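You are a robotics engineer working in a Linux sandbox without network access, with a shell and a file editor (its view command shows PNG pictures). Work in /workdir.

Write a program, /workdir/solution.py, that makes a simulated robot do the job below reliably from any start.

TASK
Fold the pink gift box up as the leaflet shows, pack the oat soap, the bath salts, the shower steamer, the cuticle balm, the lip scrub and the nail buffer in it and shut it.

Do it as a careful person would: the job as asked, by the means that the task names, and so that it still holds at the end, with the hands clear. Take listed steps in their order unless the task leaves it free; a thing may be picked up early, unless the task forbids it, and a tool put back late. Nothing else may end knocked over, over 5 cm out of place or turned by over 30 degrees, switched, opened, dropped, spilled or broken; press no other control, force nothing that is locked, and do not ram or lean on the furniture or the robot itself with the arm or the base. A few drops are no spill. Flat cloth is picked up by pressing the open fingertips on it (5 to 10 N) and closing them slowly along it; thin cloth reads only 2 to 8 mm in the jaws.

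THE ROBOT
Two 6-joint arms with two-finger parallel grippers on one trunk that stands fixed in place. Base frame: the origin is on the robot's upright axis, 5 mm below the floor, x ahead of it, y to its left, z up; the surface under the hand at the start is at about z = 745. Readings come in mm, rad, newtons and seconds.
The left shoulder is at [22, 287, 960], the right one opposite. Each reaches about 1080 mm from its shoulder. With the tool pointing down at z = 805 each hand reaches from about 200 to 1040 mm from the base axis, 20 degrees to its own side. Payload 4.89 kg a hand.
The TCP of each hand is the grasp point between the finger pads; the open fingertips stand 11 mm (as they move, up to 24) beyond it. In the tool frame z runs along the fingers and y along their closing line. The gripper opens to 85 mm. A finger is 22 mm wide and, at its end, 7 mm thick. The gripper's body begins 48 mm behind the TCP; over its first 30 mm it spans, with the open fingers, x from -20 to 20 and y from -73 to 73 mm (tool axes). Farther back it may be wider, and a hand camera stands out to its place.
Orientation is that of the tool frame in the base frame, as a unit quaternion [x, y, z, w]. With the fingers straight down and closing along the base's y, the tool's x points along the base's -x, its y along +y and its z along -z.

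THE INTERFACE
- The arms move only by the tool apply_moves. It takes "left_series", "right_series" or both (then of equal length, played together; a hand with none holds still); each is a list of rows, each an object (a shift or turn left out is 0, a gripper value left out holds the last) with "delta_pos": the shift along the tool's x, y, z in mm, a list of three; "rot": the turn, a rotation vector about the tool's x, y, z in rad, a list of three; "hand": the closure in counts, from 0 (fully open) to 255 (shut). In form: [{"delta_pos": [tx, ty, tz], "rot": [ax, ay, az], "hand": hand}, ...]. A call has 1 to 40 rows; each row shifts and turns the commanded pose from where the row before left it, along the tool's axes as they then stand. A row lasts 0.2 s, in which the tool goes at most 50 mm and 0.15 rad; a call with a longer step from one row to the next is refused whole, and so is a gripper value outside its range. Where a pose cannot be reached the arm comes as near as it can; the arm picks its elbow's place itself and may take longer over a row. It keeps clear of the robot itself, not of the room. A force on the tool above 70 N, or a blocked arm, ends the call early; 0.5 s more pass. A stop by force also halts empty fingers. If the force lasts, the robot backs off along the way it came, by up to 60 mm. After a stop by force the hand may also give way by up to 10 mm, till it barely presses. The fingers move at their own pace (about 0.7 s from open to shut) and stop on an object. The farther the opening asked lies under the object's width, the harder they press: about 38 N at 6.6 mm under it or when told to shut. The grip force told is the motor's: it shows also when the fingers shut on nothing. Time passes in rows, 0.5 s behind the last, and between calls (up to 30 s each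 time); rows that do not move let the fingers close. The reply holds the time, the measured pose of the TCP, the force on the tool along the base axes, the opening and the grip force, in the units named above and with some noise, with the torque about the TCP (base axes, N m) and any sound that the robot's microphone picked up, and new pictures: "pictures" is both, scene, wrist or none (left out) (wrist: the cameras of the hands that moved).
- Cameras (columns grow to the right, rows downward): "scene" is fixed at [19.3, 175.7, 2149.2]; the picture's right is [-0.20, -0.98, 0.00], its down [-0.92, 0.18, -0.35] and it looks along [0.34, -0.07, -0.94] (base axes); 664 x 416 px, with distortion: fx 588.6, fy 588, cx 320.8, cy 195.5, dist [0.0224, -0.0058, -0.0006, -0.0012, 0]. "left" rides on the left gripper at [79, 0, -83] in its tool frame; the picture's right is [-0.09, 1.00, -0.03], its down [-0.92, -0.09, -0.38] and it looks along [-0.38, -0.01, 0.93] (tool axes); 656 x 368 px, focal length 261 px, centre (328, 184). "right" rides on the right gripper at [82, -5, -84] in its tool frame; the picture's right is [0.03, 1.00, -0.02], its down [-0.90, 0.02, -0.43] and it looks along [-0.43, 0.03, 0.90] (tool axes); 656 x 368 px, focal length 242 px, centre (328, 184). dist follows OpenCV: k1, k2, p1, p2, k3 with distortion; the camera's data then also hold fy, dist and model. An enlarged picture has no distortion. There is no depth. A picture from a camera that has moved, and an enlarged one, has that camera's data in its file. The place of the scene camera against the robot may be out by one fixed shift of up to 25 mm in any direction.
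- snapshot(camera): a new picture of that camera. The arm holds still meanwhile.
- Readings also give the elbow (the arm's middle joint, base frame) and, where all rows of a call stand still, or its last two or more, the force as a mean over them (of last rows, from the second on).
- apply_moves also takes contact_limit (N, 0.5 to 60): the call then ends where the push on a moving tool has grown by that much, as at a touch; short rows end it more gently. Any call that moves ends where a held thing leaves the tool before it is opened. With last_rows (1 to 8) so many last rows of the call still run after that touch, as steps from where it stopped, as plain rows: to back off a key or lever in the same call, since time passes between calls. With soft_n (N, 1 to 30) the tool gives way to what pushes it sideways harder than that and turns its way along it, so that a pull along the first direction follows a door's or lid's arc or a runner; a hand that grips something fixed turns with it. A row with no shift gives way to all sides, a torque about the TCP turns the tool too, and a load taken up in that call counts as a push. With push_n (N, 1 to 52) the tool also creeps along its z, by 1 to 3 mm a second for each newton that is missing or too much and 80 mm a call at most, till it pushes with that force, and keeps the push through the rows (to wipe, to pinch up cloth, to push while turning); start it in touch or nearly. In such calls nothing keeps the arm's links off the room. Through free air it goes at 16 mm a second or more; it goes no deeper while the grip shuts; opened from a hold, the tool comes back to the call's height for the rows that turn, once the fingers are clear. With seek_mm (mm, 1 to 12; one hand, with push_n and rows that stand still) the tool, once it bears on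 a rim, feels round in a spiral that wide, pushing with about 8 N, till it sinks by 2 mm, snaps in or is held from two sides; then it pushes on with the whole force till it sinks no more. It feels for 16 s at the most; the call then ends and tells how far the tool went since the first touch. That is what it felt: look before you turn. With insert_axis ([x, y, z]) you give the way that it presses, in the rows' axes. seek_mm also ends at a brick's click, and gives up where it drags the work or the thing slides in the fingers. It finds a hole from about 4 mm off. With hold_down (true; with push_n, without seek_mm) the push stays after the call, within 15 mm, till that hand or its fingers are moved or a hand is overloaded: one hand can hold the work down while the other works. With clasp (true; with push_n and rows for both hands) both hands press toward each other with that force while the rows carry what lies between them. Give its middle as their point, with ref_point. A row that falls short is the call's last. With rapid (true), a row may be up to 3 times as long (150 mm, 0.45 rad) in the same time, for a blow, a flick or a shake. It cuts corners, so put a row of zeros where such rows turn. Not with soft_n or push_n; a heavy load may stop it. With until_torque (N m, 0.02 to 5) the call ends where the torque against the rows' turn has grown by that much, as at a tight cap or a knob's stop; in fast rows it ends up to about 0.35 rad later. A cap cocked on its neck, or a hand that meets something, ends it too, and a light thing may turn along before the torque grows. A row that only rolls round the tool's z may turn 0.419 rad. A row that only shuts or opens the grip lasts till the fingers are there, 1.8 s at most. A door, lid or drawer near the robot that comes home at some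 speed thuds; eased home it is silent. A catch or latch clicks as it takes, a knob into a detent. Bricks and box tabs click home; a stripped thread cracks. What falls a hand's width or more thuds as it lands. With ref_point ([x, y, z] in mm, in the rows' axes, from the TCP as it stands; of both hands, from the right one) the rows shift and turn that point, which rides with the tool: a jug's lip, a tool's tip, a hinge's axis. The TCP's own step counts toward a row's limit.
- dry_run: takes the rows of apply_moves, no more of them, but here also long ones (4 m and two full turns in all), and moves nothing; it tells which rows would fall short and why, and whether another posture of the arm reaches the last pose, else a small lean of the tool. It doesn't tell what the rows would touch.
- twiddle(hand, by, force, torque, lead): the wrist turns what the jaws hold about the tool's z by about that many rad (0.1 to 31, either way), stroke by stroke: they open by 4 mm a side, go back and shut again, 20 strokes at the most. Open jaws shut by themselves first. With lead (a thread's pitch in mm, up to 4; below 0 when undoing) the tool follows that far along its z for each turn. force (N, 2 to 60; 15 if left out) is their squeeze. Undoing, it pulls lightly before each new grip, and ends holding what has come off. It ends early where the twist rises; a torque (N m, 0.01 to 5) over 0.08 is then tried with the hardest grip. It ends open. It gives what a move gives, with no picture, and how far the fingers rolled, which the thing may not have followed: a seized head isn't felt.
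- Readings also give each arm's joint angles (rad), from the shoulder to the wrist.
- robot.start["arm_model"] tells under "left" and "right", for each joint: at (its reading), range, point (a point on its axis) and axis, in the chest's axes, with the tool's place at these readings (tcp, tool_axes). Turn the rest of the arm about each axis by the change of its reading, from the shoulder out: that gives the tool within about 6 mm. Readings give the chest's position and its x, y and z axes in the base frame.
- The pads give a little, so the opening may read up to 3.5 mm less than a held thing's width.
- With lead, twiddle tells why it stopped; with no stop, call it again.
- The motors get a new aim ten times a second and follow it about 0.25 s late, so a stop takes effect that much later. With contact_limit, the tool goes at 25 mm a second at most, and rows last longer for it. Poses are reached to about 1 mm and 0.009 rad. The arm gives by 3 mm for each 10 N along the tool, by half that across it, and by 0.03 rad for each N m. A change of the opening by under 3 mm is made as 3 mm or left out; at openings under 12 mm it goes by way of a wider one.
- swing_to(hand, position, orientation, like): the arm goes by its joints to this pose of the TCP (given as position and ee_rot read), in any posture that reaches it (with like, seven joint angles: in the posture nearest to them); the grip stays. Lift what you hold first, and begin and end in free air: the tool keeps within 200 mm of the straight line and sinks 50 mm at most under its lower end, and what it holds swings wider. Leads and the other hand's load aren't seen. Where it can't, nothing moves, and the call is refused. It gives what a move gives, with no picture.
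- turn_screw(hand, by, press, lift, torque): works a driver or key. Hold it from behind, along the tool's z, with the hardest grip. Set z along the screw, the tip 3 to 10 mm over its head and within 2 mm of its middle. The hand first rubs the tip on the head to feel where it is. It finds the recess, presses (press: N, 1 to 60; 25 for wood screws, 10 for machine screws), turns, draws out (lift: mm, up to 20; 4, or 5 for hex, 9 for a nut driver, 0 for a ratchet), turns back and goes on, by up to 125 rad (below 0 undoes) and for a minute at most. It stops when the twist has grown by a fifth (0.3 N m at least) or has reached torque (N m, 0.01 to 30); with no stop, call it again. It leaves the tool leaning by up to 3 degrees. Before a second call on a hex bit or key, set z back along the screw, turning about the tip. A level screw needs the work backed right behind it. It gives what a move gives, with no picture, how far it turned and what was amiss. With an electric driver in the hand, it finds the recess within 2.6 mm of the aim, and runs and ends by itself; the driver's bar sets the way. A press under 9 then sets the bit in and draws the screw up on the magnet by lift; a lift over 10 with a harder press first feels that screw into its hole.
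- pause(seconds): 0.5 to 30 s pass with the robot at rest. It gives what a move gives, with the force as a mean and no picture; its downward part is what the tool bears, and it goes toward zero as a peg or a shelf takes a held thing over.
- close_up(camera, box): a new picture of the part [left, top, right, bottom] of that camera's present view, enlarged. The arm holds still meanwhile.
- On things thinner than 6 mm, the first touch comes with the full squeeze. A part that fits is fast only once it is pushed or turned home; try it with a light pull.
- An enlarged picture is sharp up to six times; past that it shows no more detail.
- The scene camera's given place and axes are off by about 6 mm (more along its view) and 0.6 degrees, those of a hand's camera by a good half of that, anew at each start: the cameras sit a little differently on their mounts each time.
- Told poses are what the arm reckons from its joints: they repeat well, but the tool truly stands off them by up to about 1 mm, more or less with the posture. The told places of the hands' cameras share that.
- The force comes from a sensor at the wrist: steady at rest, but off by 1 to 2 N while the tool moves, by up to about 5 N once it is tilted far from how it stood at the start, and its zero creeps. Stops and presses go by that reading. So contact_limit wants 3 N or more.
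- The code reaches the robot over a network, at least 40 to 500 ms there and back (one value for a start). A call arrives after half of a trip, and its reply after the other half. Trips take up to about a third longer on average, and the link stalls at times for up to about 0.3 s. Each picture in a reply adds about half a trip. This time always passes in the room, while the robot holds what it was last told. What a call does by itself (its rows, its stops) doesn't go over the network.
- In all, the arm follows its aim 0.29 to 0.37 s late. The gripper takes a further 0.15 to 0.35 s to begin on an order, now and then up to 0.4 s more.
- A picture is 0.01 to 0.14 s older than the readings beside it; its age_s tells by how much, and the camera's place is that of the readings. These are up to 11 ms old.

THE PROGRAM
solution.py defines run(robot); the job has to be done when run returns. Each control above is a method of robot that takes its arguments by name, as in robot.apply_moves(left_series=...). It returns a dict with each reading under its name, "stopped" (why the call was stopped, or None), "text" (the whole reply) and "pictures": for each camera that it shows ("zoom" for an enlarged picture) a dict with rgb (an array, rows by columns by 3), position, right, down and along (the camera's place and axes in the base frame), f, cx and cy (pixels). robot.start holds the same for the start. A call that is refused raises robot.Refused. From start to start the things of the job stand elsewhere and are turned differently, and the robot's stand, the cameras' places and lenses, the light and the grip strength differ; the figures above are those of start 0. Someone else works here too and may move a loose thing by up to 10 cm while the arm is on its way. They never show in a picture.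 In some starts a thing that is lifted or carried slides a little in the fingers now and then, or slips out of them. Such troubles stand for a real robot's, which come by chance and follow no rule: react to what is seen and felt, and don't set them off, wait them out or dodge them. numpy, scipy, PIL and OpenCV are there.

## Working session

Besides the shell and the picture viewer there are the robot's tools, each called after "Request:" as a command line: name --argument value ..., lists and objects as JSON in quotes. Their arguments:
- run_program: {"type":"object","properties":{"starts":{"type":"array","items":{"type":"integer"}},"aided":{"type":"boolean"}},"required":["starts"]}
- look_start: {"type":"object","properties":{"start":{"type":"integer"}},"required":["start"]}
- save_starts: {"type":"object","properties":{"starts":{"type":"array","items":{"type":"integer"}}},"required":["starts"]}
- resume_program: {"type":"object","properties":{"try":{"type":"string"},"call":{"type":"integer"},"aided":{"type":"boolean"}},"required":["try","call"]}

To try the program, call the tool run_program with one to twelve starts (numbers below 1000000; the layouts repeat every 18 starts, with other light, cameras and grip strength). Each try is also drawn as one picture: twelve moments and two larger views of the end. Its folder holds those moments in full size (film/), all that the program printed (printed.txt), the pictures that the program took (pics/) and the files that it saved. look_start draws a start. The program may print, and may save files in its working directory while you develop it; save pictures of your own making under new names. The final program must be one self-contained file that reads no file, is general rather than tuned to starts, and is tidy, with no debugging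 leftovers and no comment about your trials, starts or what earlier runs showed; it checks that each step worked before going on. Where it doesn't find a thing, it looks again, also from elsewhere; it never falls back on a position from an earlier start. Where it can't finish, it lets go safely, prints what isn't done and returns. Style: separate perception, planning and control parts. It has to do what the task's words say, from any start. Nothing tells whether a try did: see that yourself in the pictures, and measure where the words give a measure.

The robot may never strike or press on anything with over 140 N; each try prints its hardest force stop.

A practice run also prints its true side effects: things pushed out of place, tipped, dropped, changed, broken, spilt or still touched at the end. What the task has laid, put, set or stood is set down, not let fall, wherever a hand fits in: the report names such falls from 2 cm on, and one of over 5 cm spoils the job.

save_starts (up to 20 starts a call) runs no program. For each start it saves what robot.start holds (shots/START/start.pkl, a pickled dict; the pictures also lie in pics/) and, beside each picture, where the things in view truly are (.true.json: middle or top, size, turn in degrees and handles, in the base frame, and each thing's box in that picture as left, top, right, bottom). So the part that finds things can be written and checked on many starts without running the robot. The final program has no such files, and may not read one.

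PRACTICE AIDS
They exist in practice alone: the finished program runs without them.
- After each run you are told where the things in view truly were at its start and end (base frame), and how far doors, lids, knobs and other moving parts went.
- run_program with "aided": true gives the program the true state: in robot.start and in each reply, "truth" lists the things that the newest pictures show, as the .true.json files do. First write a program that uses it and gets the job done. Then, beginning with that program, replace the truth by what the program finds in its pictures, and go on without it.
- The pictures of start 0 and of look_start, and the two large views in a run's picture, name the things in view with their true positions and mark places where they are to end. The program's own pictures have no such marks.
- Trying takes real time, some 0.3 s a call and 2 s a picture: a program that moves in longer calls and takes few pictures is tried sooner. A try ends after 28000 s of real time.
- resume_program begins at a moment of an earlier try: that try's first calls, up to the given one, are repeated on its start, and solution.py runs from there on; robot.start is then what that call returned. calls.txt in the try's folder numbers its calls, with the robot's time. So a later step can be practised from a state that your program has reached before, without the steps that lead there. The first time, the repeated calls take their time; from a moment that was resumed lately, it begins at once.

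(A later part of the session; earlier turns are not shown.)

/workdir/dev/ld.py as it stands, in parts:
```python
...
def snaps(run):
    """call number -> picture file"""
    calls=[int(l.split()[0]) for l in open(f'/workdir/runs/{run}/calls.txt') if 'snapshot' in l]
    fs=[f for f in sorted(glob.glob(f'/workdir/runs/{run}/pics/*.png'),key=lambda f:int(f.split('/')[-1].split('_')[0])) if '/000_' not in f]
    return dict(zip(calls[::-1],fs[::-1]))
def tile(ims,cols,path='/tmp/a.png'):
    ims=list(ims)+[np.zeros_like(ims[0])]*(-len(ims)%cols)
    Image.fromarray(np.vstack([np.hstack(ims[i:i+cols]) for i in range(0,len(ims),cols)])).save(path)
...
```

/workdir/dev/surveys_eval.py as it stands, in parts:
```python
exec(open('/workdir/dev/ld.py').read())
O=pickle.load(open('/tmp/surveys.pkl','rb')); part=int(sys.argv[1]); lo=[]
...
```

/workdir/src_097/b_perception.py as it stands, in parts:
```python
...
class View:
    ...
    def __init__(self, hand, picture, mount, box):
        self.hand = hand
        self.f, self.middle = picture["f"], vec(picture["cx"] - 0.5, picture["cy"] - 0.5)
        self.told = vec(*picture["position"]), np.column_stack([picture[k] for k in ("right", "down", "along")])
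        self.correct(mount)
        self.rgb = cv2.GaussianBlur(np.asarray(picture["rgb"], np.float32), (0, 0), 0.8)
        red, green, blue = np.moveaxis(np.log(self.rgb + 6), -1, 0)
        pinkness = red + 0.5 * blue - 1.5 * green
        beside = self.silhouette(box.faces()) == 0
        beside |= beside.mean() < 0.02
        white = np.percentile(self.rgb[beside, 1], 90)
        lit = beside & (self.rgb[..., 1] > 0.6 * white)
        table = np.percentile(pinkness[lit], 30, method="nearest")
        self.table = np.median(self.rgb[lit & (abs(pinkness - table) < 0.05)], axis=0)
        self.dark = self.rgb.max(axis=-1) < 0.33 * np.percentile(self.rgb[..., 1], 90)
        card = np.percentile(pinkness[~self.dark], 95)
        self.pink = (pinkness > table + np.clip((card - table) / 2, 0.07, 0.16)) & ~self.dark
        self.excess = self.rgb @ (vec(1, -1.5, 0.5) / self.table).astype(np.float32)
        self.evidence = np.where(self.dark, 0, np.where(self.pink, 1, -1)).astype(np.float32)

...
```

Request:
run_program --starts '[4014,4017,4018,4020,4023,4024,4025,4026,4027,4028,4029,4030]'

```text
start 4014: the program ran to its end; ended at 1169 s after 612 calls; force stops 0; side effects: none; picture: runs/097_start4014/film.png
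truly, at the start (base frame, mm): pink gift box middle [510.0, 239.0, 746.0], turned -16.0 degrees; oat soap middle [367.0, -134.0, 761.0], turned 87.0 degrees; pink gift box inside top [511.0, 240.0, 747.0], turned -16.0 degrees; bath salts middle [354.0, -210.0, 763.0], turned 35.0 degrees; shower steamer middle [461.0, -164.0, 763.0], turned 127.0 degrees; cuticle balm middle [434.0, -243.0, 759.0], turned 178.0 degrees; lip scrub middle [558.0, -169.0, 762.0], turned -105.0 degrees; nail buffer middle [518.0, -228.0, 762.0], turned 142.0 degrees; pink gift box right side middle [628.0, 206.0, 746.0], turned to 0.0 degrees (shut 90.0, open 0.0); pink gift box right front ear middle [596.0, 94.0, 746.0], turned to -0.0 degrees (shut 90.0, open 0.0); coral towel middle [668.0, -413.0, 766.0], its own corners [[636.0, -297.0, 751.0], [589.0, -402.0, 751.0], [561.0, -520.0, 752.0], [666.0, -319.0, 787.0]], 29% lying open; pink gift box front wall middle [479.0, 127.0, 746.0], turned to -0.0 degrees (shut 90.0, open 0.0); pink gift box wall top middle [471.0, 100.0, 746.0], turned to -0.0 degrees (shut 90.0, open 0.0); pink gift box right back ear middle [659.0, 316.0, 746.0], turned to 0.0 degrees (shut 90.0, open 0.0); pink gift box inner wall middle [463.0, 73.0, 746.0], turned to 0.0 degrees (shut 90.0, open 0.0); pink gift box back wall middle [542.0, 350.0, 746.0], turned to -0.0 degrees (shut 90.0, open 0.0)
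truly, at the end (base frame, mm): gift board middle [451.0, -191.0, 748.0], turned -95.0 degrees; coral towel middle [668.0, -413.0, 766.0], its own corners [[636.0, -297.0, 751.0], [589.0, -402.0, 751.0], [561.0, -520.0, 752.0], [666.0, -319.0, 787.0]], 29% lying open; pink gift box back wall middle [522.0, 330.0, 772.0], turned to 87.8 degrees (shut 90.0, open 0.0); pink gift box lid middle [509.0, 246.0, 799.0], turned to 91.7 degrees (shut 90.0, open 0.0)
truly, parts that move: pink gift box right side turns from 90 (shut) to 0 (open) degrees: 0 at the start, 0 to 154.4 on the way, 90.3 at the end; pink gift box right front ear turns from 90 (shut) to 0 (open) degrees: -0 at the start, -48.3 to 153.9 on the way, 89.6 at the end; pink gift box front wall turns from 90 (shut) to 0 (open) degrees: -0 at the start, -0.3 to 90.5 on the way, 89.5 at the end; pink gift box wall top turns from 90 (shut) to 0 (open) degrees: -0 at the start, -0.6 to 102.5 on the way, 88.4 at the end; pink gift box right back ear turns from 90 (shut) to 0 (open) degrees: 0 at the start, -48.2 to 155.5 on the way, 91 at the end; pink gift box inner wall turns from 90 (shut) to 0 (open) degrees: 0 at the start, -0.8 to 105.9 on the way, 90.8 at the end; pink gift box back wall turns from 90 (shut) to 0 (open) degrees: -0 at the start, -0.2 to 87.8 on the way, 87.8 at the end; pink gift box left lid wing turns from 90 (shut) to 0 (open) degrees: 0 at the start, 0 to 156.2 on the way, 93.2 at the end
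['558@1054 setback with the nail buffer: the grip was amiss\n']

start 4017: the program ran to its end; ended at 1103 s after 527 calls; force stops 0; side effects: none; picture: runs/097_start4017/film.png
truly, at the start (base frame, mm): pink gift box middle [603.0, 241.0, 743.0], turned 18.0 degrees; oat soap middle [463.0, -218.0, 759.0], turned 126.0 degrees; pink gift box inside top [602.0, 242.0, 744.0], turned 18.0 degrees; bath salts middle [535.0, -243.0, 761.0], turned 15.0 degrees; shower steamer middle [510.0, -69.0, 759.0], turned -5.0 degrees; cuticle balm middle [500.0, -130.0, 757.0], turned -11.0 degrees; lip scrub middle [578.0, -150.0, 760.0], turned 147.0 degrees; nail buffer middle [575.0, -78.0, 758.0], turned 133.0 degrees; pink gift box right side middle [719.0, 278.0, 743.0], turned to 0.0 degrees (shut 90.0, open 0.0); pink gift box right back ear middle [683.0, 388.0, 743.0], turned to 0.0 degrees (shut 90.0, open 0.0); pink gift box back wall middle [567.0, 351.0, 743.0], turned to -0.0 degrees (shut 90.0, open 0.0); pink gift box right front ear middle [755.0, 167.0, 743.0], turned to -0.0 degrees (shut 90.0, open 0.0); pink gift box front wall middle [638.0, 131.0, 743.0], turned to -0.0 degrees (shut 90.0, open 0.0); pink gift box wall top middle [647.0, 104.0, 743.0], turned to -0.0 degrees (shut 90.0, open 0.0); pink gift box inner wall middle [656.0, 77.0, 743.0], turned to -0.0 degrees (shut 90.0, open 0.0); pink gift box left side middle [487.0, 203.0, 743.0], turned to 0.0 degrees (shut 90.0, open 0.0)
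truly, at the end (base frame, mm): gift board middle [520.0, -150.0, 745.0], turned -17.0 degrees; pink gift box back wall middle [576.0, 328.0, 769.0], turned to 87.8 degrees (shut 90.0, open 0.0)
truly, parts that move: pink gift box right side turns from 90 (shut) to 0 (open) degrees: 0 at the start, 0 to 154.9 on the way, 91.2 at the end; pink gift box right back ear turns from 90 (shut) to 0 (open) degrees: 0 at the start, -49.9 to 155.7 on the way, 91.2 at the end; pink gift box back wall turns from 90 (shut) to 0 (open) degrees: -0 at the start, -0 to 87.8 on the way, 87.8 at the end; pink gift box right front ear turns from 90 (shut) to 0 (open) degrees: -0 at the start, -50 to 156.7 on the way, 89.6 at the end; pink gift box front wall turns from 90 (shut) to 0 (open) degrees: -0 at the start, -0 to 90.6 on the way, 89.5 at the end; pink gift box wall top turns from 90 (shut) to 0 (open) degrees: -0 at the start, -0.2 to 102.4 on the way, 88.7 at the end; pink gift box inner wall turns from 90 (shut) to 0 (open) degrees: -0 at the start, -0.2 to 106.8 on the way, 90.5 at the end; pink gift box left side turns from 90 (shut) to 0 (open) degrees: 0 at the start, 0 to 155.2 on the way, 90.3 at the end
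[]

start 4018: the program ran to its end; ended at 1129 s after 570 calls; force stops 0; side effects: none; picture: runs/097_start4018/film.png
truly, at the start (base frame, mm): pink gift box middle [460.0, 164.0, 739.0], turned 20.0 degrees; oat soap middle [542.0, -216.0, 755.0], turned -49.0 degrees; pink gift box inside top [460.0, 165.0, 740.0], turned 20.0 degrees; bath salts middle [522.0, -155.0, 757.0], turned -39.0 degrees; shower steamer middle [463.0, -196.0, 756.0], turned 122.0 degrees; cuticle balm middle [366.0, -223.0, 753.0], turned -153.0 degrees; lip scrub middle [439.0, -144.0, 754.0], turned -137.0 degrees; nail buffer middle [366.0, -156.0, 755.0], turned 58.0 degrees; coral towel middle [645.0, -418.0, 760.0], its own corners [[604.0, -305.0, 744.0], [566.0, -413.0, 744.0], [547.0, -532.0, 745.0], [636.0, -324.0, 781.0]], 29% lying open; gift box leaflet middle [741.0, 109.0, 871.0], turned -84.0 degrees; pink gift box right side middle [575.0, 205.0, 739.0], turned to 0.0 degrees (shut 90.0, open 0.0); pink gift box right front ear middle [614.0, 95.0, 739.0], turned to -0.0 degrees (shut 90.0, open 0.0); pink gift box front wall middle [499.0, 55.0, 739.0], turned to -0.0 degrees (shut 90.0, open 0.0); pink gift box wall top middle [509.0, 28.0, 739.0], turned to -0.0 degrees (shut 90.0, open 0.0); pink gift box inner wall middle [518.0, 2.0, 739.0], turned to -0.0 degrees (shut 90.0, open 0.0); pink gift box right back ear middle [536.0, 313.0, 739.0], turned to 0.0 degrees (shut 90.0, open 0.0)
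truly, at the end (base frame, mm): pink gift box inside top [517.0, 86.0, 740.0], turned 13.0 degrees; gift board middle [461.0, -186.0, 741.0], turned 101.0 degrees; coral towel middle [645.0, -418.0, 760.0], its own corners [[604.0, -305.0, 744.0], [566.0, -413.0, 744.0], [547.0, -532.0, 745.0], [636.0, -324.0, 781.0]], 29% lying open; pink gift box wall top middle [538.0, 0.0, 791.0], turned to 89.0 degrees (shut 90.0, open 0.0)
truly, parts that move: pink gift box right side turns from 90 (shut) to 0 (open) degrees: 0 at the start, 0 to 155.1 on the way, 89.5 at the end; pink gift box right front ear turns from 90 (shut) to 0 (open) degrees: -0 at the start, -51 to 154.4 on the way, 89.6 at the end; pink gift box front wall turns from 90 (shut) to 0 (open) degrees: -0 at the start, -0.3 to 90.6 on the way, 89.5 at the end; pink gift box wall top turns from 90 (shut) to 0 (open) degrees: -0 at the start, -0.3 to 102.9 on the way, 89 at the end; pink gift box inner wall turns from 90 (shut) to 0 (open) degrees: -0 at the start, -0.1 to 106.3 on the way, 90.2 at the end; pink gift box right back ear turns from 90 (shut) to 0 (open) degrees: 0 at the start, -51 to 157.7 on the way, 91.7 at the end; pink gift box right lid wing turns from 90 (shut) to 0 (open) degrees: 0 at the start, 0 to 154 on the way, 91.9 at the end; pink gift box left side turns from 90 (shut) to 0 (open) degrees: 0 at the start, 0 to 154.2 on the way, 90.9 at the end
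['416@877 setback with the cuticle balm: the grip was amiss\n']

start 4020: the program ran to its end; ended at 1385 s after 596 calls; force stops 0; side effects: none; picture: runs/097_start4020/film.png
truly, at the start (base frame, mm): pink gift box middle [471.0, 97.0, 738.0], turned 1.0 degrees; oat soap middle [409.0, -171.0, 753.0], turned 84.0 degrees; pink gift box inside top [471.0, 98.0, 739.0], turned 1.0 degrees; bath salts middle [410.0, -234.0, 755.0], turned -143.0 degrees; shower steamer middle [474.0, -192.0, 755.0], turned -153.0 degrees; cuticle balm middle [477.0, -263.0, 752.0], turned 123.0 degrees; lip scrub middle [562.0, -190.0, 755.0], turned -54.0 degrees; nail buffer middle [561.0, -247.0, 754.0], turned 106.0 degrees; coral towel middle [645.0, -448.0, 758.0], its own corners [[607.0, -334.0, 743.0], [566.0, -441.0, 743.0], [543.0, -560.0, 744.0], [638.0, -354.0, 779.0]], 29% lying open; pink gift box right front ear middle [594.0, -18.0, 738.0], turned to -0.0 degrees (shut 90.0, open 0.0); pink gift box right side middle [593.0, 99.0, 738.0], turned to 0.0 degrees (shut 90.0, open 0.0); pink gift box front wall middle [472.0, -19.0, 738.0], turned to -0.0 degrees (shut 90.0, open 0.0); gift box leaflet middle [800.0, -25.0, 870.0], turned -98.0 degrees; pink gift box wall top middle [473.0, -47.0, 738.0], turned to -0.0 degrees (shut 90.0, open 0.0); pink gift box inner wall middle [473.0, -75.0, 738.0], turned to -0.0 degrees (shut 90.0, open 0.0); gift board middle [490.0, -209.0, 740.0], turned -93.0 degrees
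truly, at the end (base frame, mm): pink gift box middle [465.0, 55.0, 738.0], turned -1.0 degrees; gift board middle [490.0, -209.0, 740.0], turned -93.0 degrees; pink gift box wall top middle [463.0, -32.0, 790.0], turned to 88.3 degrees (shut 90.0, open 0.0); pink gift box front wall middle [463.0, -34.0, 764.0], turned to 89.5 degrees (shut 90.0, open 0.0); coral towel middle [645.0, -448.0, 758.0], its own corners [[607.0, -334.0, 743.0], [566.0, -441.0, 743.0], [543.0, -560.0, 744.0], [638.0, -354.0, 779.0]], 29% lying open; pink gift box lid flap middle [463.0, -26.0, 770.0], turned to 88.2 degrees (shut 90.0, open 0.0); pink gift box inner wall middle [463.0, -29.0, 764.0], turned to 90.9 degrees (shut 90.0, open 0.0)
truly, parts that move: pink gift box right front ear turns from 90 (shut) to 0 (open) degrees: -0 at the start, -41.5 to 156 on the way, 89.6 at the end; pink gift box right side turns from 90 (shut) to 0 (open) degrees: 0 at the start, 0 to 152.8 on the way, 90.9 at the end; pink gift box front wall turns from 90 (shut) to 0 (open) degrees: -0 at the start, -0 to 90.6 on the way, 89.5 at the end; pink gift box wall top turns from 90 (shut) to 0 (open) degrees: -0 at the start, -0.4 to 102.6 on the way, 88.3 at the end; pink gift box inner wall turns from 90 (shut) to 0 (open) degrees: -0 at the start, -1.2 to 105.9 on the way, 90.9 at the end; pink gift box lid flap turns from 90 (shut) to 0 (open) degrees: 0 at the start, 0 to 135 on the way, 88.2 at the end; pink gift box right back ear turns from 90 (shut) to 0 (open) degrees: 0 at the start, -41.5 to 156.5 on the way, 91.5 at the end; pink gift box right lid wing turns from 90 (shut) to 0 (open) degrees: 0 at the start, 0 to 154.8 on the way, 92.6 at the end
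[]

start 4023: the program ran to its end; ended at 1226 s after 597 calls; force stops 0; side effects: none; picture: runs/097_start4023/film.png
truly, at the start (base frame, mm): pink gift box middle [640.0, 192.0, 736.0], turned 6.0 degrees; oat soap middle [556.0, -88.0, 752.0], turned 32.0 degrees; pink gift box inside top [639.0, 193.0, 737.0], turned 6.0 degrees; bath salts middle [559.0, -170.0, 754.0], turned 64.0 degrees; shower steamer middle [621.0, -116.0, 753.0], turned -39.0 degrees; cuticle balm middle [635.0, -201.0, 751.0], turned 93.0 degrees; lip scrub middle [730.0, -97.0, 753.0], turned -72.0 degrees; nail buffer middle [740.0, -189.0, 752.0], turned 29.0 degrees; gift board middle [639.0, -139.0, 738.0], turned -98.0 degrees; pink gift box left side middle [518.0, 179.0, 736.0], turned to 0.0 degrees (shut 90.0, open 0.0); pink gift box left back ear middle [507.0, 294.0, 736.0], turned to 0.0 degrees (shut 90.0, open 0.0); pink gift box left front ear middle [530.0, 64.0, 736.0], turned to -0.0 degrees (shut 90.0, open 0.0); pink gift box back wall middle [628.0, 307.0, 736.0], turned to -0.0 degrees (shut 90.0, open 0.0); pink gift box front wall middle [651.0, 77.0, 736.0], turned to -0.0 degrees (shut 90.0, open 0.0); pink gift box wall top middle [654.0, 48.0, 736.0], turned to -0.0 degrees (shut 90.0, open 0.0); pink gift box inner wall middle [657.0, 21.0, 736.0], turned to -0.0 degrees (shut 90.0, open 0.0)
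truly, at the end (base frame, mm): gift board middle [639.0, -139.0, 738.0], turned -98.0 degrees
truly, parts that move: pink gift box left side turns from 90 (shut) to 0 (open) degrees: 0 at the start, 0 to 154.1 on the way, 90.8 at the end; pink gift box left back ear turns from 90 (shut) to 0 (open) degrees: 0 at the start, -47 to 156.1 on the way, 91 at the end; pink gift box left front ear turns from 90 (shut) to 0 (open) degrees: -0 at the start, -47.1 to 153.7 on the way, 89.6 at the end; pink gift box back wall turns from 90 (shut) to 0 (open) degrees: -0 at the start, -0 to 87.8 on the way, 87.8 at the end; pink gift box front wall turns from 90 (shut) to 0 (open) degrees: -0 at the start, -0 to 90.6 on the way, 89.5 at the end; pink gift box wall top turns from 90 (shut) to 0 (open) degrees: -0 at the start, -0.2 to 103 on the way, 88.3 at the end; pink gift box inner wall turns from 90 (shut) to 0 (open) degrees: -0 at the start, -0.6 to 105.4 on the way, 90.9 at the end; pink gift box left lid wing turns from 90 (shut) to 0 (open) degrees: 0 at the start, 0 to 155.3 on the way, 92.9 at the end
[]

start 4024: the program ran to its end; ended at 1440 s after 809 calls; force stops 0; side effects: none; picture: runs/097_start4024/film.png
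truly, at the start (base frame, mm): pink gift box middle [707.0, 206.0, 748.0], turned -8.0 degrees; oat soap middle [740.0, -108.0, 765.0], turned 16.0 degrees; pink gift box inside top [708.0, 207.0, 749.0], turned -8.0 degrees; bath salts middle [755.0, -176.0, 766.0], turned -102.0 degrees; shower steamer middle [828.0, -149.0, 765.0], turned -88.0 degrees; cuticle balm middle [812.0, -98.0, 763.0], turned -102.0 degrees; lip scrub middle [919.0, -69.0, 764.0], turned 43.0 degrees; nail buffer middle [892.0, -165.0, 764.0], turned -146.0 degrees; pink gift box back wall middle [722.0, 320.0, 748.0], turned to -0.0 degrees (shut 90.0, open 0.0); pink gift box left side middle [586.0, 222.0, 748.0], turned to -0.0 degrees (shut 90.0, open 0.0); pink gift box left back ear middle [602.0, 336.0, 748.0], turned to 0.0 degrees (shut 90.0, open 0.0); pink gift box front wall middle [692.0, 91.0, 748.0], turned to -0.0 degrees (shut 90.0, open 0.0); pink gift box right side middle [828.0, 190.0, 748.0], turned to 0.0 degrees (shut 90.0, open 0.0); pink gift box left front ear middle [571.0, 106.0, 748.0], turned to -0.0 degrees (shut 90.0, open 0.0); pink gift box right back ear middle [843.0, 304.0, 748.0], turned to 0.0 degrees (shut 90.0, open 0.0); pink gift box wall top middle [688.0, 63.0, 748.0], turned to -0.0 degrees (shut 90.0, open 0.0)
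truly, at the end (base frame, mm): 
truly, parts that move: pink gift box back wall turns from 90 (shut) to 0 (open) degrees: -0 at the start, -0.2 to 87.8 on the way, 87.8 at the end; pink gift box left side turns from 90 (shut) to 0 (open) degrees: -0 at the start, -0 to 154.9 on the way, 90.4 at the end; pink gift box left back ear turns from 90 (shut) to 0 (open) degrees: 0 at the start, -50.2 to 156.3 on the way, 91.4 at the end; pink gift box front wall turns from 90 (shut) to 0 (open) degrees: -0 at the start, -0 to 90.5 on the way, 89.5 at the end; pink gift box right side turns from 90 (shut) to 0 (open) degrees: 0 at the start, 0 to 153 on the way, 90.1 at the end; pink gift box left front ear turns from 90 (shut) to 0 (open) degrees: -0 at the start, -50.2 to 153.9 on the way, 89.6 at the end; pink gift box right back ear turns from 90 (shut) to 0 (open) degrees: 0 at the start, -42.3 to 156.8 on the way, 91.2 at the end; pink gift box wall top turns from 90 (shut) to 0 (open) degrees: -0 at the start, -1 to 99.6 on the way, 88.6 at the end
["236@444 setback: the card's edge kept slipping off the finger\n", "354@580 setback: the card's edge kept slipping off the finger\n", '675@1210 setback with the oat soap: a finger came down on something\n']

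start 4025: the program ran to its end; ended at 1303 s after 586 calls; force stops 0; side effects: none; picture: runs/097_start4025/film.png
truly, at the start (base frame, mm): pink gift box middle [420.0, 267.0, 734.0], turned -2.0 degrees; oat soap middle [278.0, 14.0, 749.0], turned 98.0 degrees; pink gift box inside top [420.0, 268.0, 735.0], turned -2.0 degrees; bath salts middle [292.0, -81.0, 751.0], turned -6.0 degrees; shower steamer middle [374.0, 17.0, 751.0], turned -8.0 degrees; cuticle balm middle [346.0, -77.0, 748.0], turned -128.0 degrees; lip scrub middle [448.0, -21.0, 749.0], turned -39.0 degrees; nail buffer middle [460.0, -74.0, 750.0], turned 115.0 degrees; gift box leaflet middle [712.0, 248.0, 866.0], turned -90.0 degrees; pink gift box right lid wing middle [541.0, 495.0, 734.0], turned to 0.0 degrees (shut 90.0, open 0.0); pink gift box right back ear middle [546.0, 378.0, 734.0], turned to 0.0 degrees (shut 90.0, open 0.0); pink gift box right side middle [542.0, 263.0, 734.0], turned to 0.0 degrees (shut 90.0, open 0.0); coral towel middle [589.0, -270.0, 755.0], its own corners [[549.0, -157.0, 739.0], [510.0, -264.0, 740.0], [489.0, -383.0, 741.0], [581.0, -176.0, 776.0]], 29% lying open; pink gift box lid middle [427.0, 495.0, 734.0], turned to 0.0 degrees (shut 90.0, open 0.0); pink gift box back wall middle [424.0, 383.0, 734.0], turned to -0.0 degrees (shut 90.0, open 0.0); pink gift box lid flap middle [431.0, 603.0, 734.0], turned to 0.0 degrees (shut 90.0, open 0.0)
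truly, at the end (base frame, mm): pink gift box inside top [461.0, 308.0, 735.0], turned -3.0 degrees; coral towel middle [589.0, -270.0, 755.0], its own corners [[549.0, -157.0, 739.0], [510.0, -264.0, 740.0], [489.0, -383.0, 741.0], [581.0, -176.0, 776.0]], 29% lying open; pink gift box back wall middle [467.0, 398.0, 760.0], turned to 87.8 degrees (shut 90.0, open 0.0); pink gift box lid middle [462.0, 313.0, 786.0], turned to 92.3 degrees (shut 90.0, open 0.0); pink gift box right side middle [557.0, 302.0, 760.0], turned to 90.5 degrees (shut 90.0, open 0.0); gift board middle [370.0, -43.0, 736.0], turned -90.0 degrees
truly, parts that move: pink gift box right lid wing turns from 90 (shut) to 0 (open) degrees: 0 at the start, 0 to 154.2 on the way, 92.1 at the end; pink gift box right back ear turns from 90 (shut) to 0 (open) degrees: 0 at the start, -41.4 to 156.7 on the way, 91.3 at the end; pink gift box right side turns from 90 (shut) to 0 (open) degrees: 0 at the start, 0 to 152.8 on the way, 90.5 at the end; pink gift box lid turns from 90 (shut) to 0 (open) degrees: 0 at the start, -2.4 to 92.3 on the way, 92.3 at the end; pink gift box back wall turns from 90 (shut) to 0 (open) degrees: -0 at the start, -0.3 to 87.8 on the way, 87.8 at the end; pink gift box lid flap turns from 90 (shut) to 0 (open) degrees: 0 at the start, 0 to 133.3 on the way, 87.6 at the end; pink gift box right front ear turns from 90 (shut) to 0 (open) degrees: -0 at the start, -41.5 to 154.2 on the way, 89.6 at the end; pink gift box front wall turns from 90 (shut) to 0 (open) degrees: -0 at the start, -0 to 90.6 on the way, 89.5 at the end
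['432@1025 setback with the cuticle balm: the grip was amiss\n']

start 4026: the program ran to its end; ended at 1327 s after 597 calls; force stops 0; side effects: none; picture: runs/097_start4026/film.png
truly, at the start (base frame, mm): pink gift box middle [802.0, 130.0, 744.0], turned 25.0 degrees; oat soap middle [774.0, -58.0, 762.0], turned -178.0 degrees; pink gift box inside top [802.0, 131.0, 745.0], turned 25.0 degrees; bath salts middle [777.0, -128.0, 762.0], turned -69.0 degrees; shower steamer middle [848.0, -63.0, 762.0], turned -66.0 degrees; cuticle balm middle [955.0, -66.0, 759.0], turned -142.0 degrees; lip scrub middle [851.0, -122.0, 761.0], turned 114.0 degrees; nail buffer middle [928.0, -144.0, 760.0], turned -92.0 degrees; pink gift box left back ear middle [643.0, 183.0, 744.0], turned to 0.0 degrees (shut 90.0, open 0.0); pink gift box left lid wing middle [602.0, 292.0, 744.0], turned to 0.0 degrees (shut 90.0, open 0.0); pink gift box left side middle [692.0, 78.0, 744.0], turned to 0.1 degrees (shut 90.0, open 0.0); pink gift box back wall middle [753.0, 235.0, 744.0], turned to 0.0 degrees (shut 90.0, open 0.0); pink gift box lid middle [706.0, 336.0, 744.0], turned to 0.0 degrees (shut 90.0, open 0.0); pink gift box lid flap middle [660.0, 434.0, 744.0], turned to -0.0 degrees (shut 90.0, open 0.0); pink gift box left front ear middle [742.0, -27.0, 744.0], turned to 0.0 degrees (shut 90.0, open 0.0); gift board middle [855.0, -109.0, 747.0], turned -99.0 degrees
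truly, at the end (base frame, mm): pink gift box inside top [757.0, 126.0, 745.0], turned 25.0 degrees
truly, parts that move: pink gift box left back ear turns from 90 (shut) to 0 (open) degrees: 0 at the start, -58.9 to 155.9 on the way, 91.2 at the end; pink gift box left lid wing turns from 90 (shut) to 0 (open) degrees: 0 at the start, -3.3 to 156.7 on the way, 93.7 at the end; pink gift box left side turns from 90 (shut) to 0 (open) degrees: 0.1 at the start, -4.9 to 157.2 on the way, 90.3 at the end; pink gift box back wall turns from 90 (shut) to 0 (open) degrees: 0 at the start, -0.1 to 88 on the way, 87.8 at the end; pink gift box lid turns from 90 (shut) to 0 (open) degrees: 0 at the start, -2.2 to 91.9 on the way, 91.9 at the end; pink gift box lid flap turns from 90 (shut) to 0 (open) degrees: -0 at the start, -0 to 134.6 on the way, 87.9 at the end; pink gift box left front ear turns from 90 (shut) to 0 (open) degrees: 0 at the start, -59 to 155 on the way, 89.6 at the end; pink gift box front wall turns from 90 (shut) to 0 (open) degrees: -0 at the start, -1.4 to 90.5 on the way, 89.5 at the end
[]

start 4027: the program ran to its end; ended at 1431 s after 613 calls; force stops 0; side effects: none; picture: runs/097_start4027/film.png
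truly, at the start (base frame, mm): pink gift box middle [840.0, 261.0, 736.0], turned -8.0 degrees; oat soap middle [685.0, -210.0, 753.0], turned -6.0 degrees; pink gift box inside top [840.0, 262.0, 737.0], turned -8.0 degrees; bath salts middle [753.0, -259.0, 755.0], turned -80.0 degrees; shower steamer middle [689.0, -130.0, 754.0], turned -96.0 degrees; cuticle balm middle [772.0, -166.0, 750.0], turned 171.0 degrees; lip scrub middle [693.0, -55.0, 752.0], turned -108.0 degrees; nail buffer middle [777.0, -89.0, 752.0], turned -129.0 degrees; gift board middle [731.0, -153.0, 738.0], turned -8.0 degrees; pink gift box left front ear middle [702.0, 164.0, 736.0], turned to -0.0 degrees (shut 90.0, open 0.0); pink gift box left side middle [719.0, 279.0, 736.0], turned to 0.0 degrees (shut 90.0, open 0.0); pink gift box left back ear middle [736.0, 393.0, 736.0], turned to 0.0 degrees (shut 90.0, open 0.0); coral towel middle [995.0, -301.0, 757.0], its own corners [[965.0, -185.0, 741.0], [917.0, -289.0, 742.0], [886.0, -406.0, 743.0], [995.0, -207.0, 778.0]], 29% lying open; pink gift box front wall middle [823.0, 147.0, 736.0], turned to -0.0 degrees (shut 90.0, open 0.0); pink gift box wall top middle [819.0, 118.0, 736.0], turned to -0.0 degrees (shut 90.0, open 0.0); pink gift box inner wall middle [815.0, 91.0, 736.0], turned to -0.0 degrees (shut 90.0, open 0.0)
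truly, at the end (base frame, mm): 
truly, parts that move: pink gift box left front ear turns from 90 (shut) to 0 (open) degrees: -0 at the start, -43.7 to 154.8 on the way, 89.6 at the end; pink gift box left side turns from 90 (shut) to 0 (open) degrees: 0 at the start, 0 to 153.3 on the way, 90.4 at the end; pink gift box left back ear turns from 90 (shut) to 0 (open) degrees: 0 at the start, -43.6 to 157.4 on the way, 91.2 at the end; pink gift box front wall turns from 90 (shut) to 0 (open) degrees: -0 at the start, -0.1 to 90.5 on the way, 89.5 at the end; pink gift box wall top turns from 90 (shut) to 0 (open) degrees: -0 at the start, -0.6 to 102.2 on the way, 88.9 at the end; pink gift box inner wall turns from 90 (shut) to 0 (open) degrees: -0 at the start, -0.3 to 106.3 on the way, 90.3 at the end; pink gift box right side turns from 90 (shut) to 0 (open) degrees: 0 at the start, 0 to 151 on the way, 89.9 at the end; pink gift box back wall turns from 90 (shut) to 0 (open) degrees: -0 at the start, -0.4 to 87.8 on the way, 87.8 at the end
['511@1206 setback with the lip scrub: it slipped out\n']

start 4028: the program ran to its end; ended at 1254 s after 604 calls; force stops 0; side effects: none; picture: runs/097_start4028/film.png
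truly, at the start (base frame, mm): pink gift box middle [383.0, 185.0, 742.0], turned -12.0 degrees; oat soap middle [314.0, -64.0, 758.0], turned 99.0 degrees; pink gift box inside top [383.0, 186.0, 743.0], turned -12.0 degrees; bath salts middle [296.0, -124.0, 759.0], turned -55.0 degrees; shower steamer middle [500.0, -114.0, 758.0], turned -29.0 degrees; cuticle balm middle [377.0, -142.0, 756.0], turned -129.0 degrees; lip scrub middle [394.0, -73.0, 757.0], turned 99.0 degrees; nail buffer middle [461.0, -169.0, 758.0], turned -67.0 degrees; gift box leaflet middle [721.0, 200.0, 874.0], turned -82.0 degrees; pink gift box right side middle [502.0, 158.0, 742.0], turned to 0.0 degrees (shut 90.0, open 0.0); pink gift box right back ear middle [527.0, 271.0, 742.0], turned to 0.0 degrees (shut 90.0, open 0.0); pink gift box right front ear middle [477.0, 45.0, 742.0], turned to -0.0 degrees (shut 90.0, open 0.0); pink gift box back wall middle [408.0, 298.0, 742.0], turned to -0.0 degrees (shut 90.0, open 0.0); pink gift box right lid wing middle [543.0, 386.0, 742.0], turned to 0.0 degrees (shut 90.0, open 0.0); coral towel middle [621.0, -360.0, 763.0], its own corners [[579.0, -248.0, 747.0], [541.0, -356.0, 747.0], [523.0, -475.0, 748.0], [611.0, -266.0, 784.0]], 29% lying open; gift board middle [394.0, -123.0, 744.0], turned -103.0 degrees
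truly, at the end (base frame, mm): pink gift box inside top [422.0, 190.0, 743.0], turned -12.0 degrees; coral towel middle [621.0, -360.0, 763.0], its own corners [[579.0, -248.0, 747.0], [541.0, -356.0, 747.0], [523.0, -475.0, 748.0], [611.0, -266.0, 784.0]], 29% lying open; gift board middle [394.0, -122.0, 744.0], turned -103.0 degrees
truly, parts that move: pink gift box right side turns from 90 (shut) to 0 (open) degrees: 0 at the start, 0 to 152.9 on the way, 90.2 at the end; pink gift box right back ear turns from 90 (shut) to 0 (open) degrees: 0 at the start, -41.6 to 155.5 on the way, 90.7 at the end; pink gift box right front ear turns from 90 (shut) to 0 (open) degrees: -0 at the start, -41.7 to 153.1 on the way, 89.6 at the end; pink gift box back wall turns from 90 (shut) to 0 (open) degrees: -0 at the start, -0.1 to 87.7 on the way, 87.7 at the end; pink gift box right lid wing turns from 90 (shut) to 0 (open) degrees: 0 at the start, 0 to 153.9 on the way, 91.9 at the end; pink gift box lid flap turns from 90 (shut) to 0 (open) degrees: 0 at the start, 0 to 134 on the way, 88.1 at the end; pink gift box lid turns from 90 (shut) to 0 (open) degrees: 0 at the start, -2.2 to 91.7 on the way, 91.7 at the end; pink gift box front wall turns from 90 (shut) to 0 (open) degrees: -0 at the start, -0.3 to 90.5 on the way, 89.5 at the end
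['459@1000 setback with the cuticle balm: the grip was amiss\n']

start 4029: the program ran to its end; ended at 1254 s after 658 calls; force stops 0; side effects: none; picture: runs/097_start4029/film.png
truly, at the start (base frame, mm): pink gift box middle [415.0, 150.0, 747.0], turned 15.0 degrees; oat soap middle [365.0, -131.0, 763.0], turned 30.0 degrees; pink gift box inside top [415.0, 151.0, 748.0], turned 15.0 degrees; bath salts middle [387.0, -205.0, 766.0], turned 146.0 degrees; shower steamer middle [450.0, -133.0, 764.0], turned 176.0 degrees; cuticle balm middle [464.0, -191.0, 762.0], turned -80.0 degrees; lip scrub middle [532.0, -134.0, 764.0], turned 115.0 degrees; nail buffer middle [561.0, -228.0, 763.0], turned 122.0 degrees; coral towel middle [666.0, -418.0, 768.0], its own corners [[619.0, -307.0, 752.0], [587.0, -417.0, 753.0], [575.0, -538.0, 754.0], [651.0, -324.0, 789.0]], 29% lying open; gift box leaflet middle [777.0, 62.0, 879.0], turned -101.0 degrees; pink gift box right side middle [533.0, 182.0, 747.0], turned to 0.0 degrees (shut 90.0, open 0.0); pink gift box right front ear middle [563.0, 69.0, 747.0], turned to -0.0 degrees (shut 90.0, open 0.0); pink gift box right back ear middle [502.0, 293.0, 747.0], turned to 0.0 degrees (shut 90.0, open 0.0); pink gift box front wall middle [446.0, 38.0, 747.0], turned to -0.0 degrees (shut 90.0, open 0.0); pink gift box wall top middle [453.0, 11.0, 747.0], turned to -0.0 degrees (shut 90.0, open 0.0); pink gift box back wall middle [385.0, 261.0, 747.0], turned to -0.0 degrees (shut 90.0, open 0.0)
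truly, at the end (base frame, mm): gift board middle [463.0, -174.0, 749.0], turned -93.0 degrees; coral towel middle [666.0, -418.0, 768.0], its own corners [[619.0, -307.0, 752.0], [587.0, -417.0, 753.0], [575.0, -538.0, 754.0], [651.0, -324.0, 789.0]], 29% lying open
truly, parts that move: pink gift box right side turns from 90 (shut) to 0 (open) degrees: 0 at the start, 0 to 154.1 on the way, 90.2 at the end; pink gift box right front ear turns from 90 (shut) to 0 (open) degrees: -0 at the start, -46.9 to 152.5 on the way, 89.6 at the end; pink gift box right back ear turns from 90 (shut) to 0 (open) degrees: 0 at the start, -46.8 to 158 on the way, 92.2 at the end; pink gift box front wall turns from 90 (shut) to 0 (open) degrees: -0 at the start, -0.2 to 90.5 on the way, 89.5 at the end; pink gift box wall top turns from 90 (shut) to 0 (open) degrees: -0 at the start, -1 to 102.5 on the way, 87.9 at the end; pink gift box back wall turns from 90 (shut) to 0 (open) degrees: -0 at the start, -0 to 87.9 on the way, 87.9 at the end; pink gift box right lid wing turns from 90 (shut) to 0 (open) degrees: 0 at the start, 0 to 155.3 on the way, 92.8 at the end; pink gift box left side turns from 90 (shut) to 0 (open) degrees: 0 at the start, 0 to 154.4 on the way, 90.3 at the end
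["226@422 setback: the card's edge kept slipping off the finger\n"]

start 4030: the program ran to its end; ended at 1194 s after 585 calls; force stops 0; side effects: none; picture: runs/097_start4030/film.png
truly, at the start (base frame, mm): pink gift box middle [502.0, 180.0, 748.0], turned 8.0 degrees; oat soap middle [427.0, -70.0, 764.0], turned 178.0 degrees; pink gift box inside top [501.0, 181.0, 749.0], turned 8.0 degrees; bath salts middle [422.0, -151.0, 765.0], turned -98.0 degrees; shower steamer middle [503.0, -94.0, 765.0], turned -151.0 degrees; cuticle balm middle [505.0, -161.0, 763.0], turned 67.0 degrees; lip scrub middle [595.0, -70.0, 765.0], turned 154.0 degrees; nail buffer middle [581.0, -181.0, 764.0], turned 97.0 degrees; pink gift box back wall middle [485.0, 294.0, 748.0], turned to -0.0 degrees (shut 90.0, open 0.0); pink gift box right side middle [622.0, 198.0, 748.0], turned to 0.0 degrees (shut 90.0, open 0.0); pink gift box right back ear middle [605.0, 311.0, 748.0], turned to 0.0 degrees (shut 90.0, open 0.0); pink gift box front wall middle [519.0, 65.0, 748.0], turned to -0.0 degrees (shut 90.0, open 0.0); pink gift box left side middle [381.0, 162.0, 748.0], turned to -0.0 degrees (shut 90.0, open 0.0); pink gift box lid middle [468.0, 405.0, 748.0], turned to -0.0 degrees (shut 90.0, open 0.0); pink gift box left back ear middle [364.0, 275.0, 748.0], turned to 0.0 degrees (shut 90.0, open 0.0); pink gift box right front ear middle [639.0, 82.0, 748.0], turned to -0.0 degrees (shut 90.0, open 0.0)
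truly, at the end (base frame, mm): gift board middle [501.0, -125.0, 750.0], turned -94.0 degrees; coral towel middle [694.0, -369.0, 769.0], its own corners [[664.0, -253.0, 753.0], [616.0, -357.0, 754.0], [585.0, -474.0, 755.0], [694.0, -275.0, 790.0]], 29% lying open
truly, parts that move: pink gift box back wall turns from 90 (shut) to 0 (open) degrees: -0 at the start, -0.1 to 87.8 on the way, 87.8 at the end; pink gift box right side turns from 90 (shut) to 0 (open) degrees: 0 at the start, 0 to 153.6 on the way, 90.1 at the end; pink gift box right back ear turns from 90 (shut) to 0 (open) degrees: 0 at the start, -44.7 to 156.2 on the way, 91.1 at the end; pink gift box front wall turns from 90 (shut) to 0 (open) degrees: -0 at the start, -0 to 90.5 on the way, 89.5 at the end; pink gift box left side turns from 90 (shut) to 0 (open) degrees: -0 at the start, -0 to 155 on the way, 90.7 at the end; pink gift box lid turns from 90 (shut) to 0 (open) degrees: -0 at the start, -2.2 to 91.7 on the way, 91.7 at the end; pink gift box left back ear turns from 90 (shut) to 0 (open) degrees: 0 at the start, -50.6 to 156.9 on the way, 91.4 at the end; pink gift box right front ear turns from 90 (shut) to 0 (open) degrees: -0 at the start, -44.7 to 151.7 on the way, 89.6 at the end
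[]
```

```bash
cd /workdir; cat > dev/ends.py <<'E'
exec(open('/workdir/dev/ld.py').read())
ims=[]
for r in sorted(glob.glob(f'runs/{sys.argv[1]}_*')):
    fs=sorted(glob.glob(r+'/pics/*.png'),key=lambda f:int(f.split('/')[-1].split('_')[0]))
    Z=[json.load(open(f[:-4]+'.json'))['position'][2] for f in fs]
    i=max(i for i,f in enumerate(fs) if 'right' in f and Z[i]<900)
    i=next(j for j in range(i+1,len(fs)) if 'right' in fs[j])
    a=next(f for f in fs[i:] if 'left' in f); b=[f for f in fs if 'left' in f][-1]
    for f in (a,b):
        im=np.array(Image.open(f).convert('RGB'))[64:304,208:468].copy(); cv2.putText(im,r[-4:],(2,16),0,.55,(0,0,255),2); ims.append(im)
tile(ims,6)
E
python3 dev/ends.py 097; grep -h GRIP runs/097_*/log.txt | awk '{print $4, $7}' | sort | awk '{a[$1]=a[$1]" "substr($2,2)} END{for(k in a) print k, a[k]}'; grep -c "done:" runs/097_*/log.txt | cut -d: -f2 | tr '\n' ' '; grep -h heard runs/097_*/log.txt | cut -d' ' -f5- | sort | uniq -c; cat dev/fronts.py | head -30
```

```text
salts  10.4 11.1 11.1 11.6 11.9 12.8 12.8 13.5 6.6 8.7 8.9 9.4
buffer  15.8 16.7 17.2 17.6 17.6 17.9 18.0 18.1 18.7 19.5 20.3 20.8
balm  17.1 17.5 17.6 17.8 17.8 20.0 23.6 24.5 24.6 24.9 25.0 26.8
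scrub  15.7 16.4 17.4 17.4 17.8 17.8 17.9 18.0 18.1 18.9 20.5 20.7 25.0
steamer  10.8 11.1 12.4 13.2 14.2 15.8 16.1 18.7 7.0 8.7 8.9 9.0
soap  10.5 11.5 12.3 13.5 13.7 15.3 16.3 17.6 7.5 8.1 8.1 9.6
10 10 10 10 10 10 10 10 10 10 10 10      12 heard: click, click
import sys,glob,re,numpy as np
def V(s): return np.array([float(x) for x in s.split()])
for d in sorted(sum([glob.glob(f'/workdir/runs/{r}*') for r in sys.argv[1:]],[])):
    try: L=open(d+'/log.txt').read().split('\n'); T=[l for l in open(d+'/trace.txt')]
    except Exception: continue
    R=[(int(l.split()[0]),*[V(x) for x in re.findall(r'\[([^\]]*)\]',l)]) for l in T]
    inside=False
    for l in L:
        if ' FrontLift ' in l: inside=True
        if ' look ' in l: inside=False
        if inside and 'confirm' in l: err=l.split('err')[-1][:-2]
        if inside and '  lift ' in l:
            n=int(l.split('@')[0]); i=[k for k,r in enumerate(R) if r[0]==n][0]; j=i-1
            while R[j][1][2]>3.2: j-=1
            o=[]
            for r in R[j:i]:
                p,F=r[1],r[3]; a=np.arctan2(p[2]+3*(p[2]>5),-(p[1]-13.5+89.7)); rad=np.array([0,-np.cos(a),np.sin(a)]); tan=np.array([0,np.sin(a),np.cos(a)])
                o.append(f"{np.degrees(a):.0f}:{abs(F[0]):.0f}/{F@rad:.0f}/{F@tan:.1f}")
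            print(d.split('_start')[1],err,'+' if 'True' in l else '-',' '.join(o))Traceback (most recent call last):
  File "/workdir/dev/ends.py", line 7, in <module>
    i=next(j for j in range(i+1,len(fs)) if 'right' in fs[j])
StopIteration
```

View /tmp/a.png

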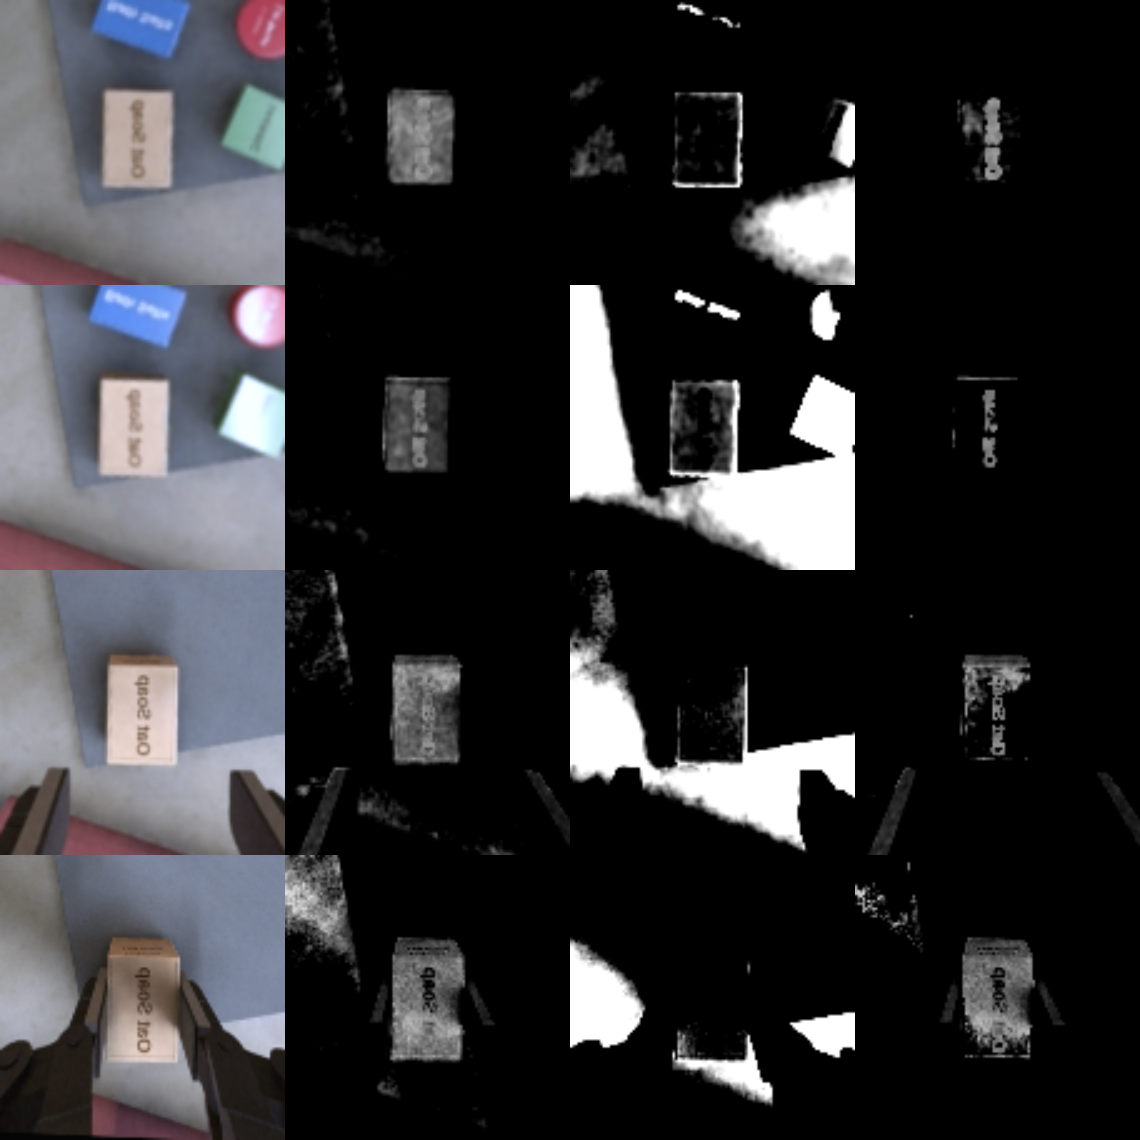

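```bash
cd /workdir; sed -i '/i=next(j for j/d; s/Z\[i\]<900/Z[i]<960/' dev/ends.py; python3 dev/ends.py 097; python3 dev/fronts.py 097 | cut -c1-130
```

```text
4014 138@320   confirm 88 0.97 ['nw=88 - 0:7/2/2.1 6:0/-0/-0.2
4014 138@320   confirm 88 0.97 ['nw=88 - 0:7/-1/2.0 6:0/0/-0.1
4014 138@320   confirm 88 0.97 ['nw=88 - 0:10/1/2.4 6:7/-0/-1.8 8:0/-0/-0.5
4014 138@320   confirm 88 0.97 ['nw=88 - 1:8/-1/-0.1 7:0/0/-0.6
4014 138@320   confirm 88 0.97 ['nw=88 + 0:6/1/-0.1 6:6/-1/-1.5 8:4/-1/-1.1 14:6/-0/-2.2 22:6/-1/-2.2 36:6/-1/-2.0 56:7/-2/-2.1 76
4017 139@335   confirm 96 0.91 ['nw=86 + 0:8/0/0.4 6:6/0/-0.4 8:3/0/-0.9 14:7/0/-1.3 22:5/-0/-1.7 36:7/-1/-0.9 56:6/-1/-1.4 76:7/-
4018 135@319   confirm 63 0.86 ['nw=87 - 1:9/1/3.9 7:0/0/-0.8
4018 135@319   confirm 63 0.86 ['nw=87 + 1:8/1/0.9 7:7/0/-1.1 9:6/1/-1.1 15:7/1/-1.5 23:6/1/-1.9 37:6/1/-1.1 57:7/-0/-1.7 77:5/-1/
4020 136@374   confirm 89 0.98 ['nw=88 - 0:6/-1/0.4 6:0/1/0.0
4020 136@374   confirm 89 0.98 ['nw=88 - -0:9/-0/3.4 6:7/2/-1.1 8:1/0/0.1
4020 136@374   confirm 89 0.98 ['nw=88 - 0:8/1/1.2 6:0/0/-0.8
4020 136@374   confirm 89 0.98 ['nw=88 + -0:7/-1/0.8 6:6/1/-1.4 8:3/0/-1.3 14:8/-0/-1.4 22:6/-0/-1.5 36:8/-2/-1.6 56:8/-2/-1.6 76:
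4023 150@363   confirm 83 0.88 ['nw=86 - 0:7/-0/1.6 6:6/1/-1.7 8:0/-0/-1.0
4023 150@363   confirm 83 0.88 ['nw=86 - 0:11/1/2.1 6:0/1/-1.0
4023 150@363   confirm 83 0.88 ['nw=86 + -0:8/-0/0.4 6:9/0/-1.3 8:3/-1/-1.1 14:7/0/-2.1 22:7/-1/-2.2 36:7/0/-2.0 56:7/-1/-2.1 76:1
4024 150@348   confirm 91 0.99 ['nw=86 - 0:8/2/-0.6 6:7/1/-1.0 8:0/0/-0.8
4024 150@348   confirm 91 0.99 ['nw=86 - -0:9/-0/2.4 6:0/0/-0.9
4024 150@348   confirm 91 0.99 ['nw=86 - -0:8/-1/1.9 6:8/1/-1.9 8:1/0/-0.9
4024 150@348   confirm 91 0.99 ['nw=86 - 0:5/0/-0.0 6:0/1/-1.1
4024 150@348   confirm 91 0.99 ['nw=86 - 0:8/2/2.4 6:9/1/-1.0 8:0/0/-0.4
4024 247@468   confirm 68 1.00 ['nw=86 - 0:8/2/1.0 6:8/1/-0.6 8:0/0/0.6
4024 247@468   confirm 68 1.00 ['nw=86 - -0:7/-1/2.1 6:1/-0/0.5
4024 364@603   confirm 96 0.97 ['nw=86 - -0:7/-2/2.1 6:0/1/-0.7
4024 364@603   confirm 96 0.97 ['nw=86 + 0:7/0/2.6 6:6/1/-0.6 8:3/-0/-1.4 14:5/0/-1.7 22:7/0/-1.2 36:8/1/-2.1 56:6/-1/-1.7 76:10/-
4025 148@393   confirm 117 0.94 ['nw=87 + 0:6/1/1.0 6:6/1/-0.4 8:3/0/-1.6 14:7/1/-1.2 22:7/-0/-2.0 36:6/1/-1.5 56:8/2/-2.1 76:8/0/
4026 173@441   confirm 113 0.97 ['nw=88 - 0:9/2/2.3 6:0/0/-0.4
4026 173@441   confirm 113 0.97 ['nw=88 + 0:8/1/-0.0 6:6/1/-1.1 8:4/-0/-1.4 14:6/0/-1.9 22:6/1/-2.1 37:8/1/-2.0 57:7/2/-1.8 77:8/1
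4027 155@415   confirm 87 0.96 ['nw=87 + -0:9/0/1.8 6:8/-0/-0.5 7:3/0/-1.0 13:6/1/-1.5 21:7/1/-1.4 36:7/1/-1.4 56:8/1/-1.4 76:8/-1
4028 149@360   confirm 66 0.84 ['nw=87 + 1:9/1/0.9 7:8/0/-1.8 8:4/-1/-1.5 14:5/0/-2.2 22:8/1/-2.5 37:8/1/-1.4 57:6/-1/-2.0 77:7/0/
4029 137@324   confirm 152 0.88 ['nw=87 - 0:8/1/1.2 6:7/0/-0.7 8:0/0/0.0
4029 137@324   confirm 152 0.88 ['nw=87 - 0:8/0/1.3 6:7/-1/-0.7 8:0/0/-0.4
4029 137@324   confirm 152 0.88 ['nw=87 - 0:10/-0/2.2 6:0/-0/-0.2
4029 137@324   confirm 152 0.88 ['nw=87 - 0:10/-0/2.4 6:0/-1/-0.4
4029 137@324   confirm 152 0.88 ['nw=87 - 1:10/-2/-0.4 7:0/-0/-0.2
4029 236@444   confirm 61 0.98 ['nw=87 - 0:7/1/0.6 6:5/1/-1.9 8:0/-0/-0.8
4029 236@444   confirm 61 0.98 ['nw=87 - 0:8/1/1.2 6:0/0/-0.7
4029 236@444   confirm 61 0.98 ['nw=87 + 0:9/1/2.1 6:6/1/-1.2 8:4/0/-1.8 14:6/0/-2.1 22:7/1/-2.2 37:7/0/-2.8 57:9/-0/-2.8 76:8/-3/
4030 155@360   confirm 106 0.93 ['nfe=98 - 1:7/1/3.0 7:1/-1/-0.3
4030 155@360   confirm 106 0.93 ['nfe=98 + 1:6/0/2.6 7:6/1/-1.6 8:7/0/-1.2 14:5/0/-2.2 22:5/0/-2.1 37:7/0/-1.4 57:8/1/-1.8 77:7/-1
```

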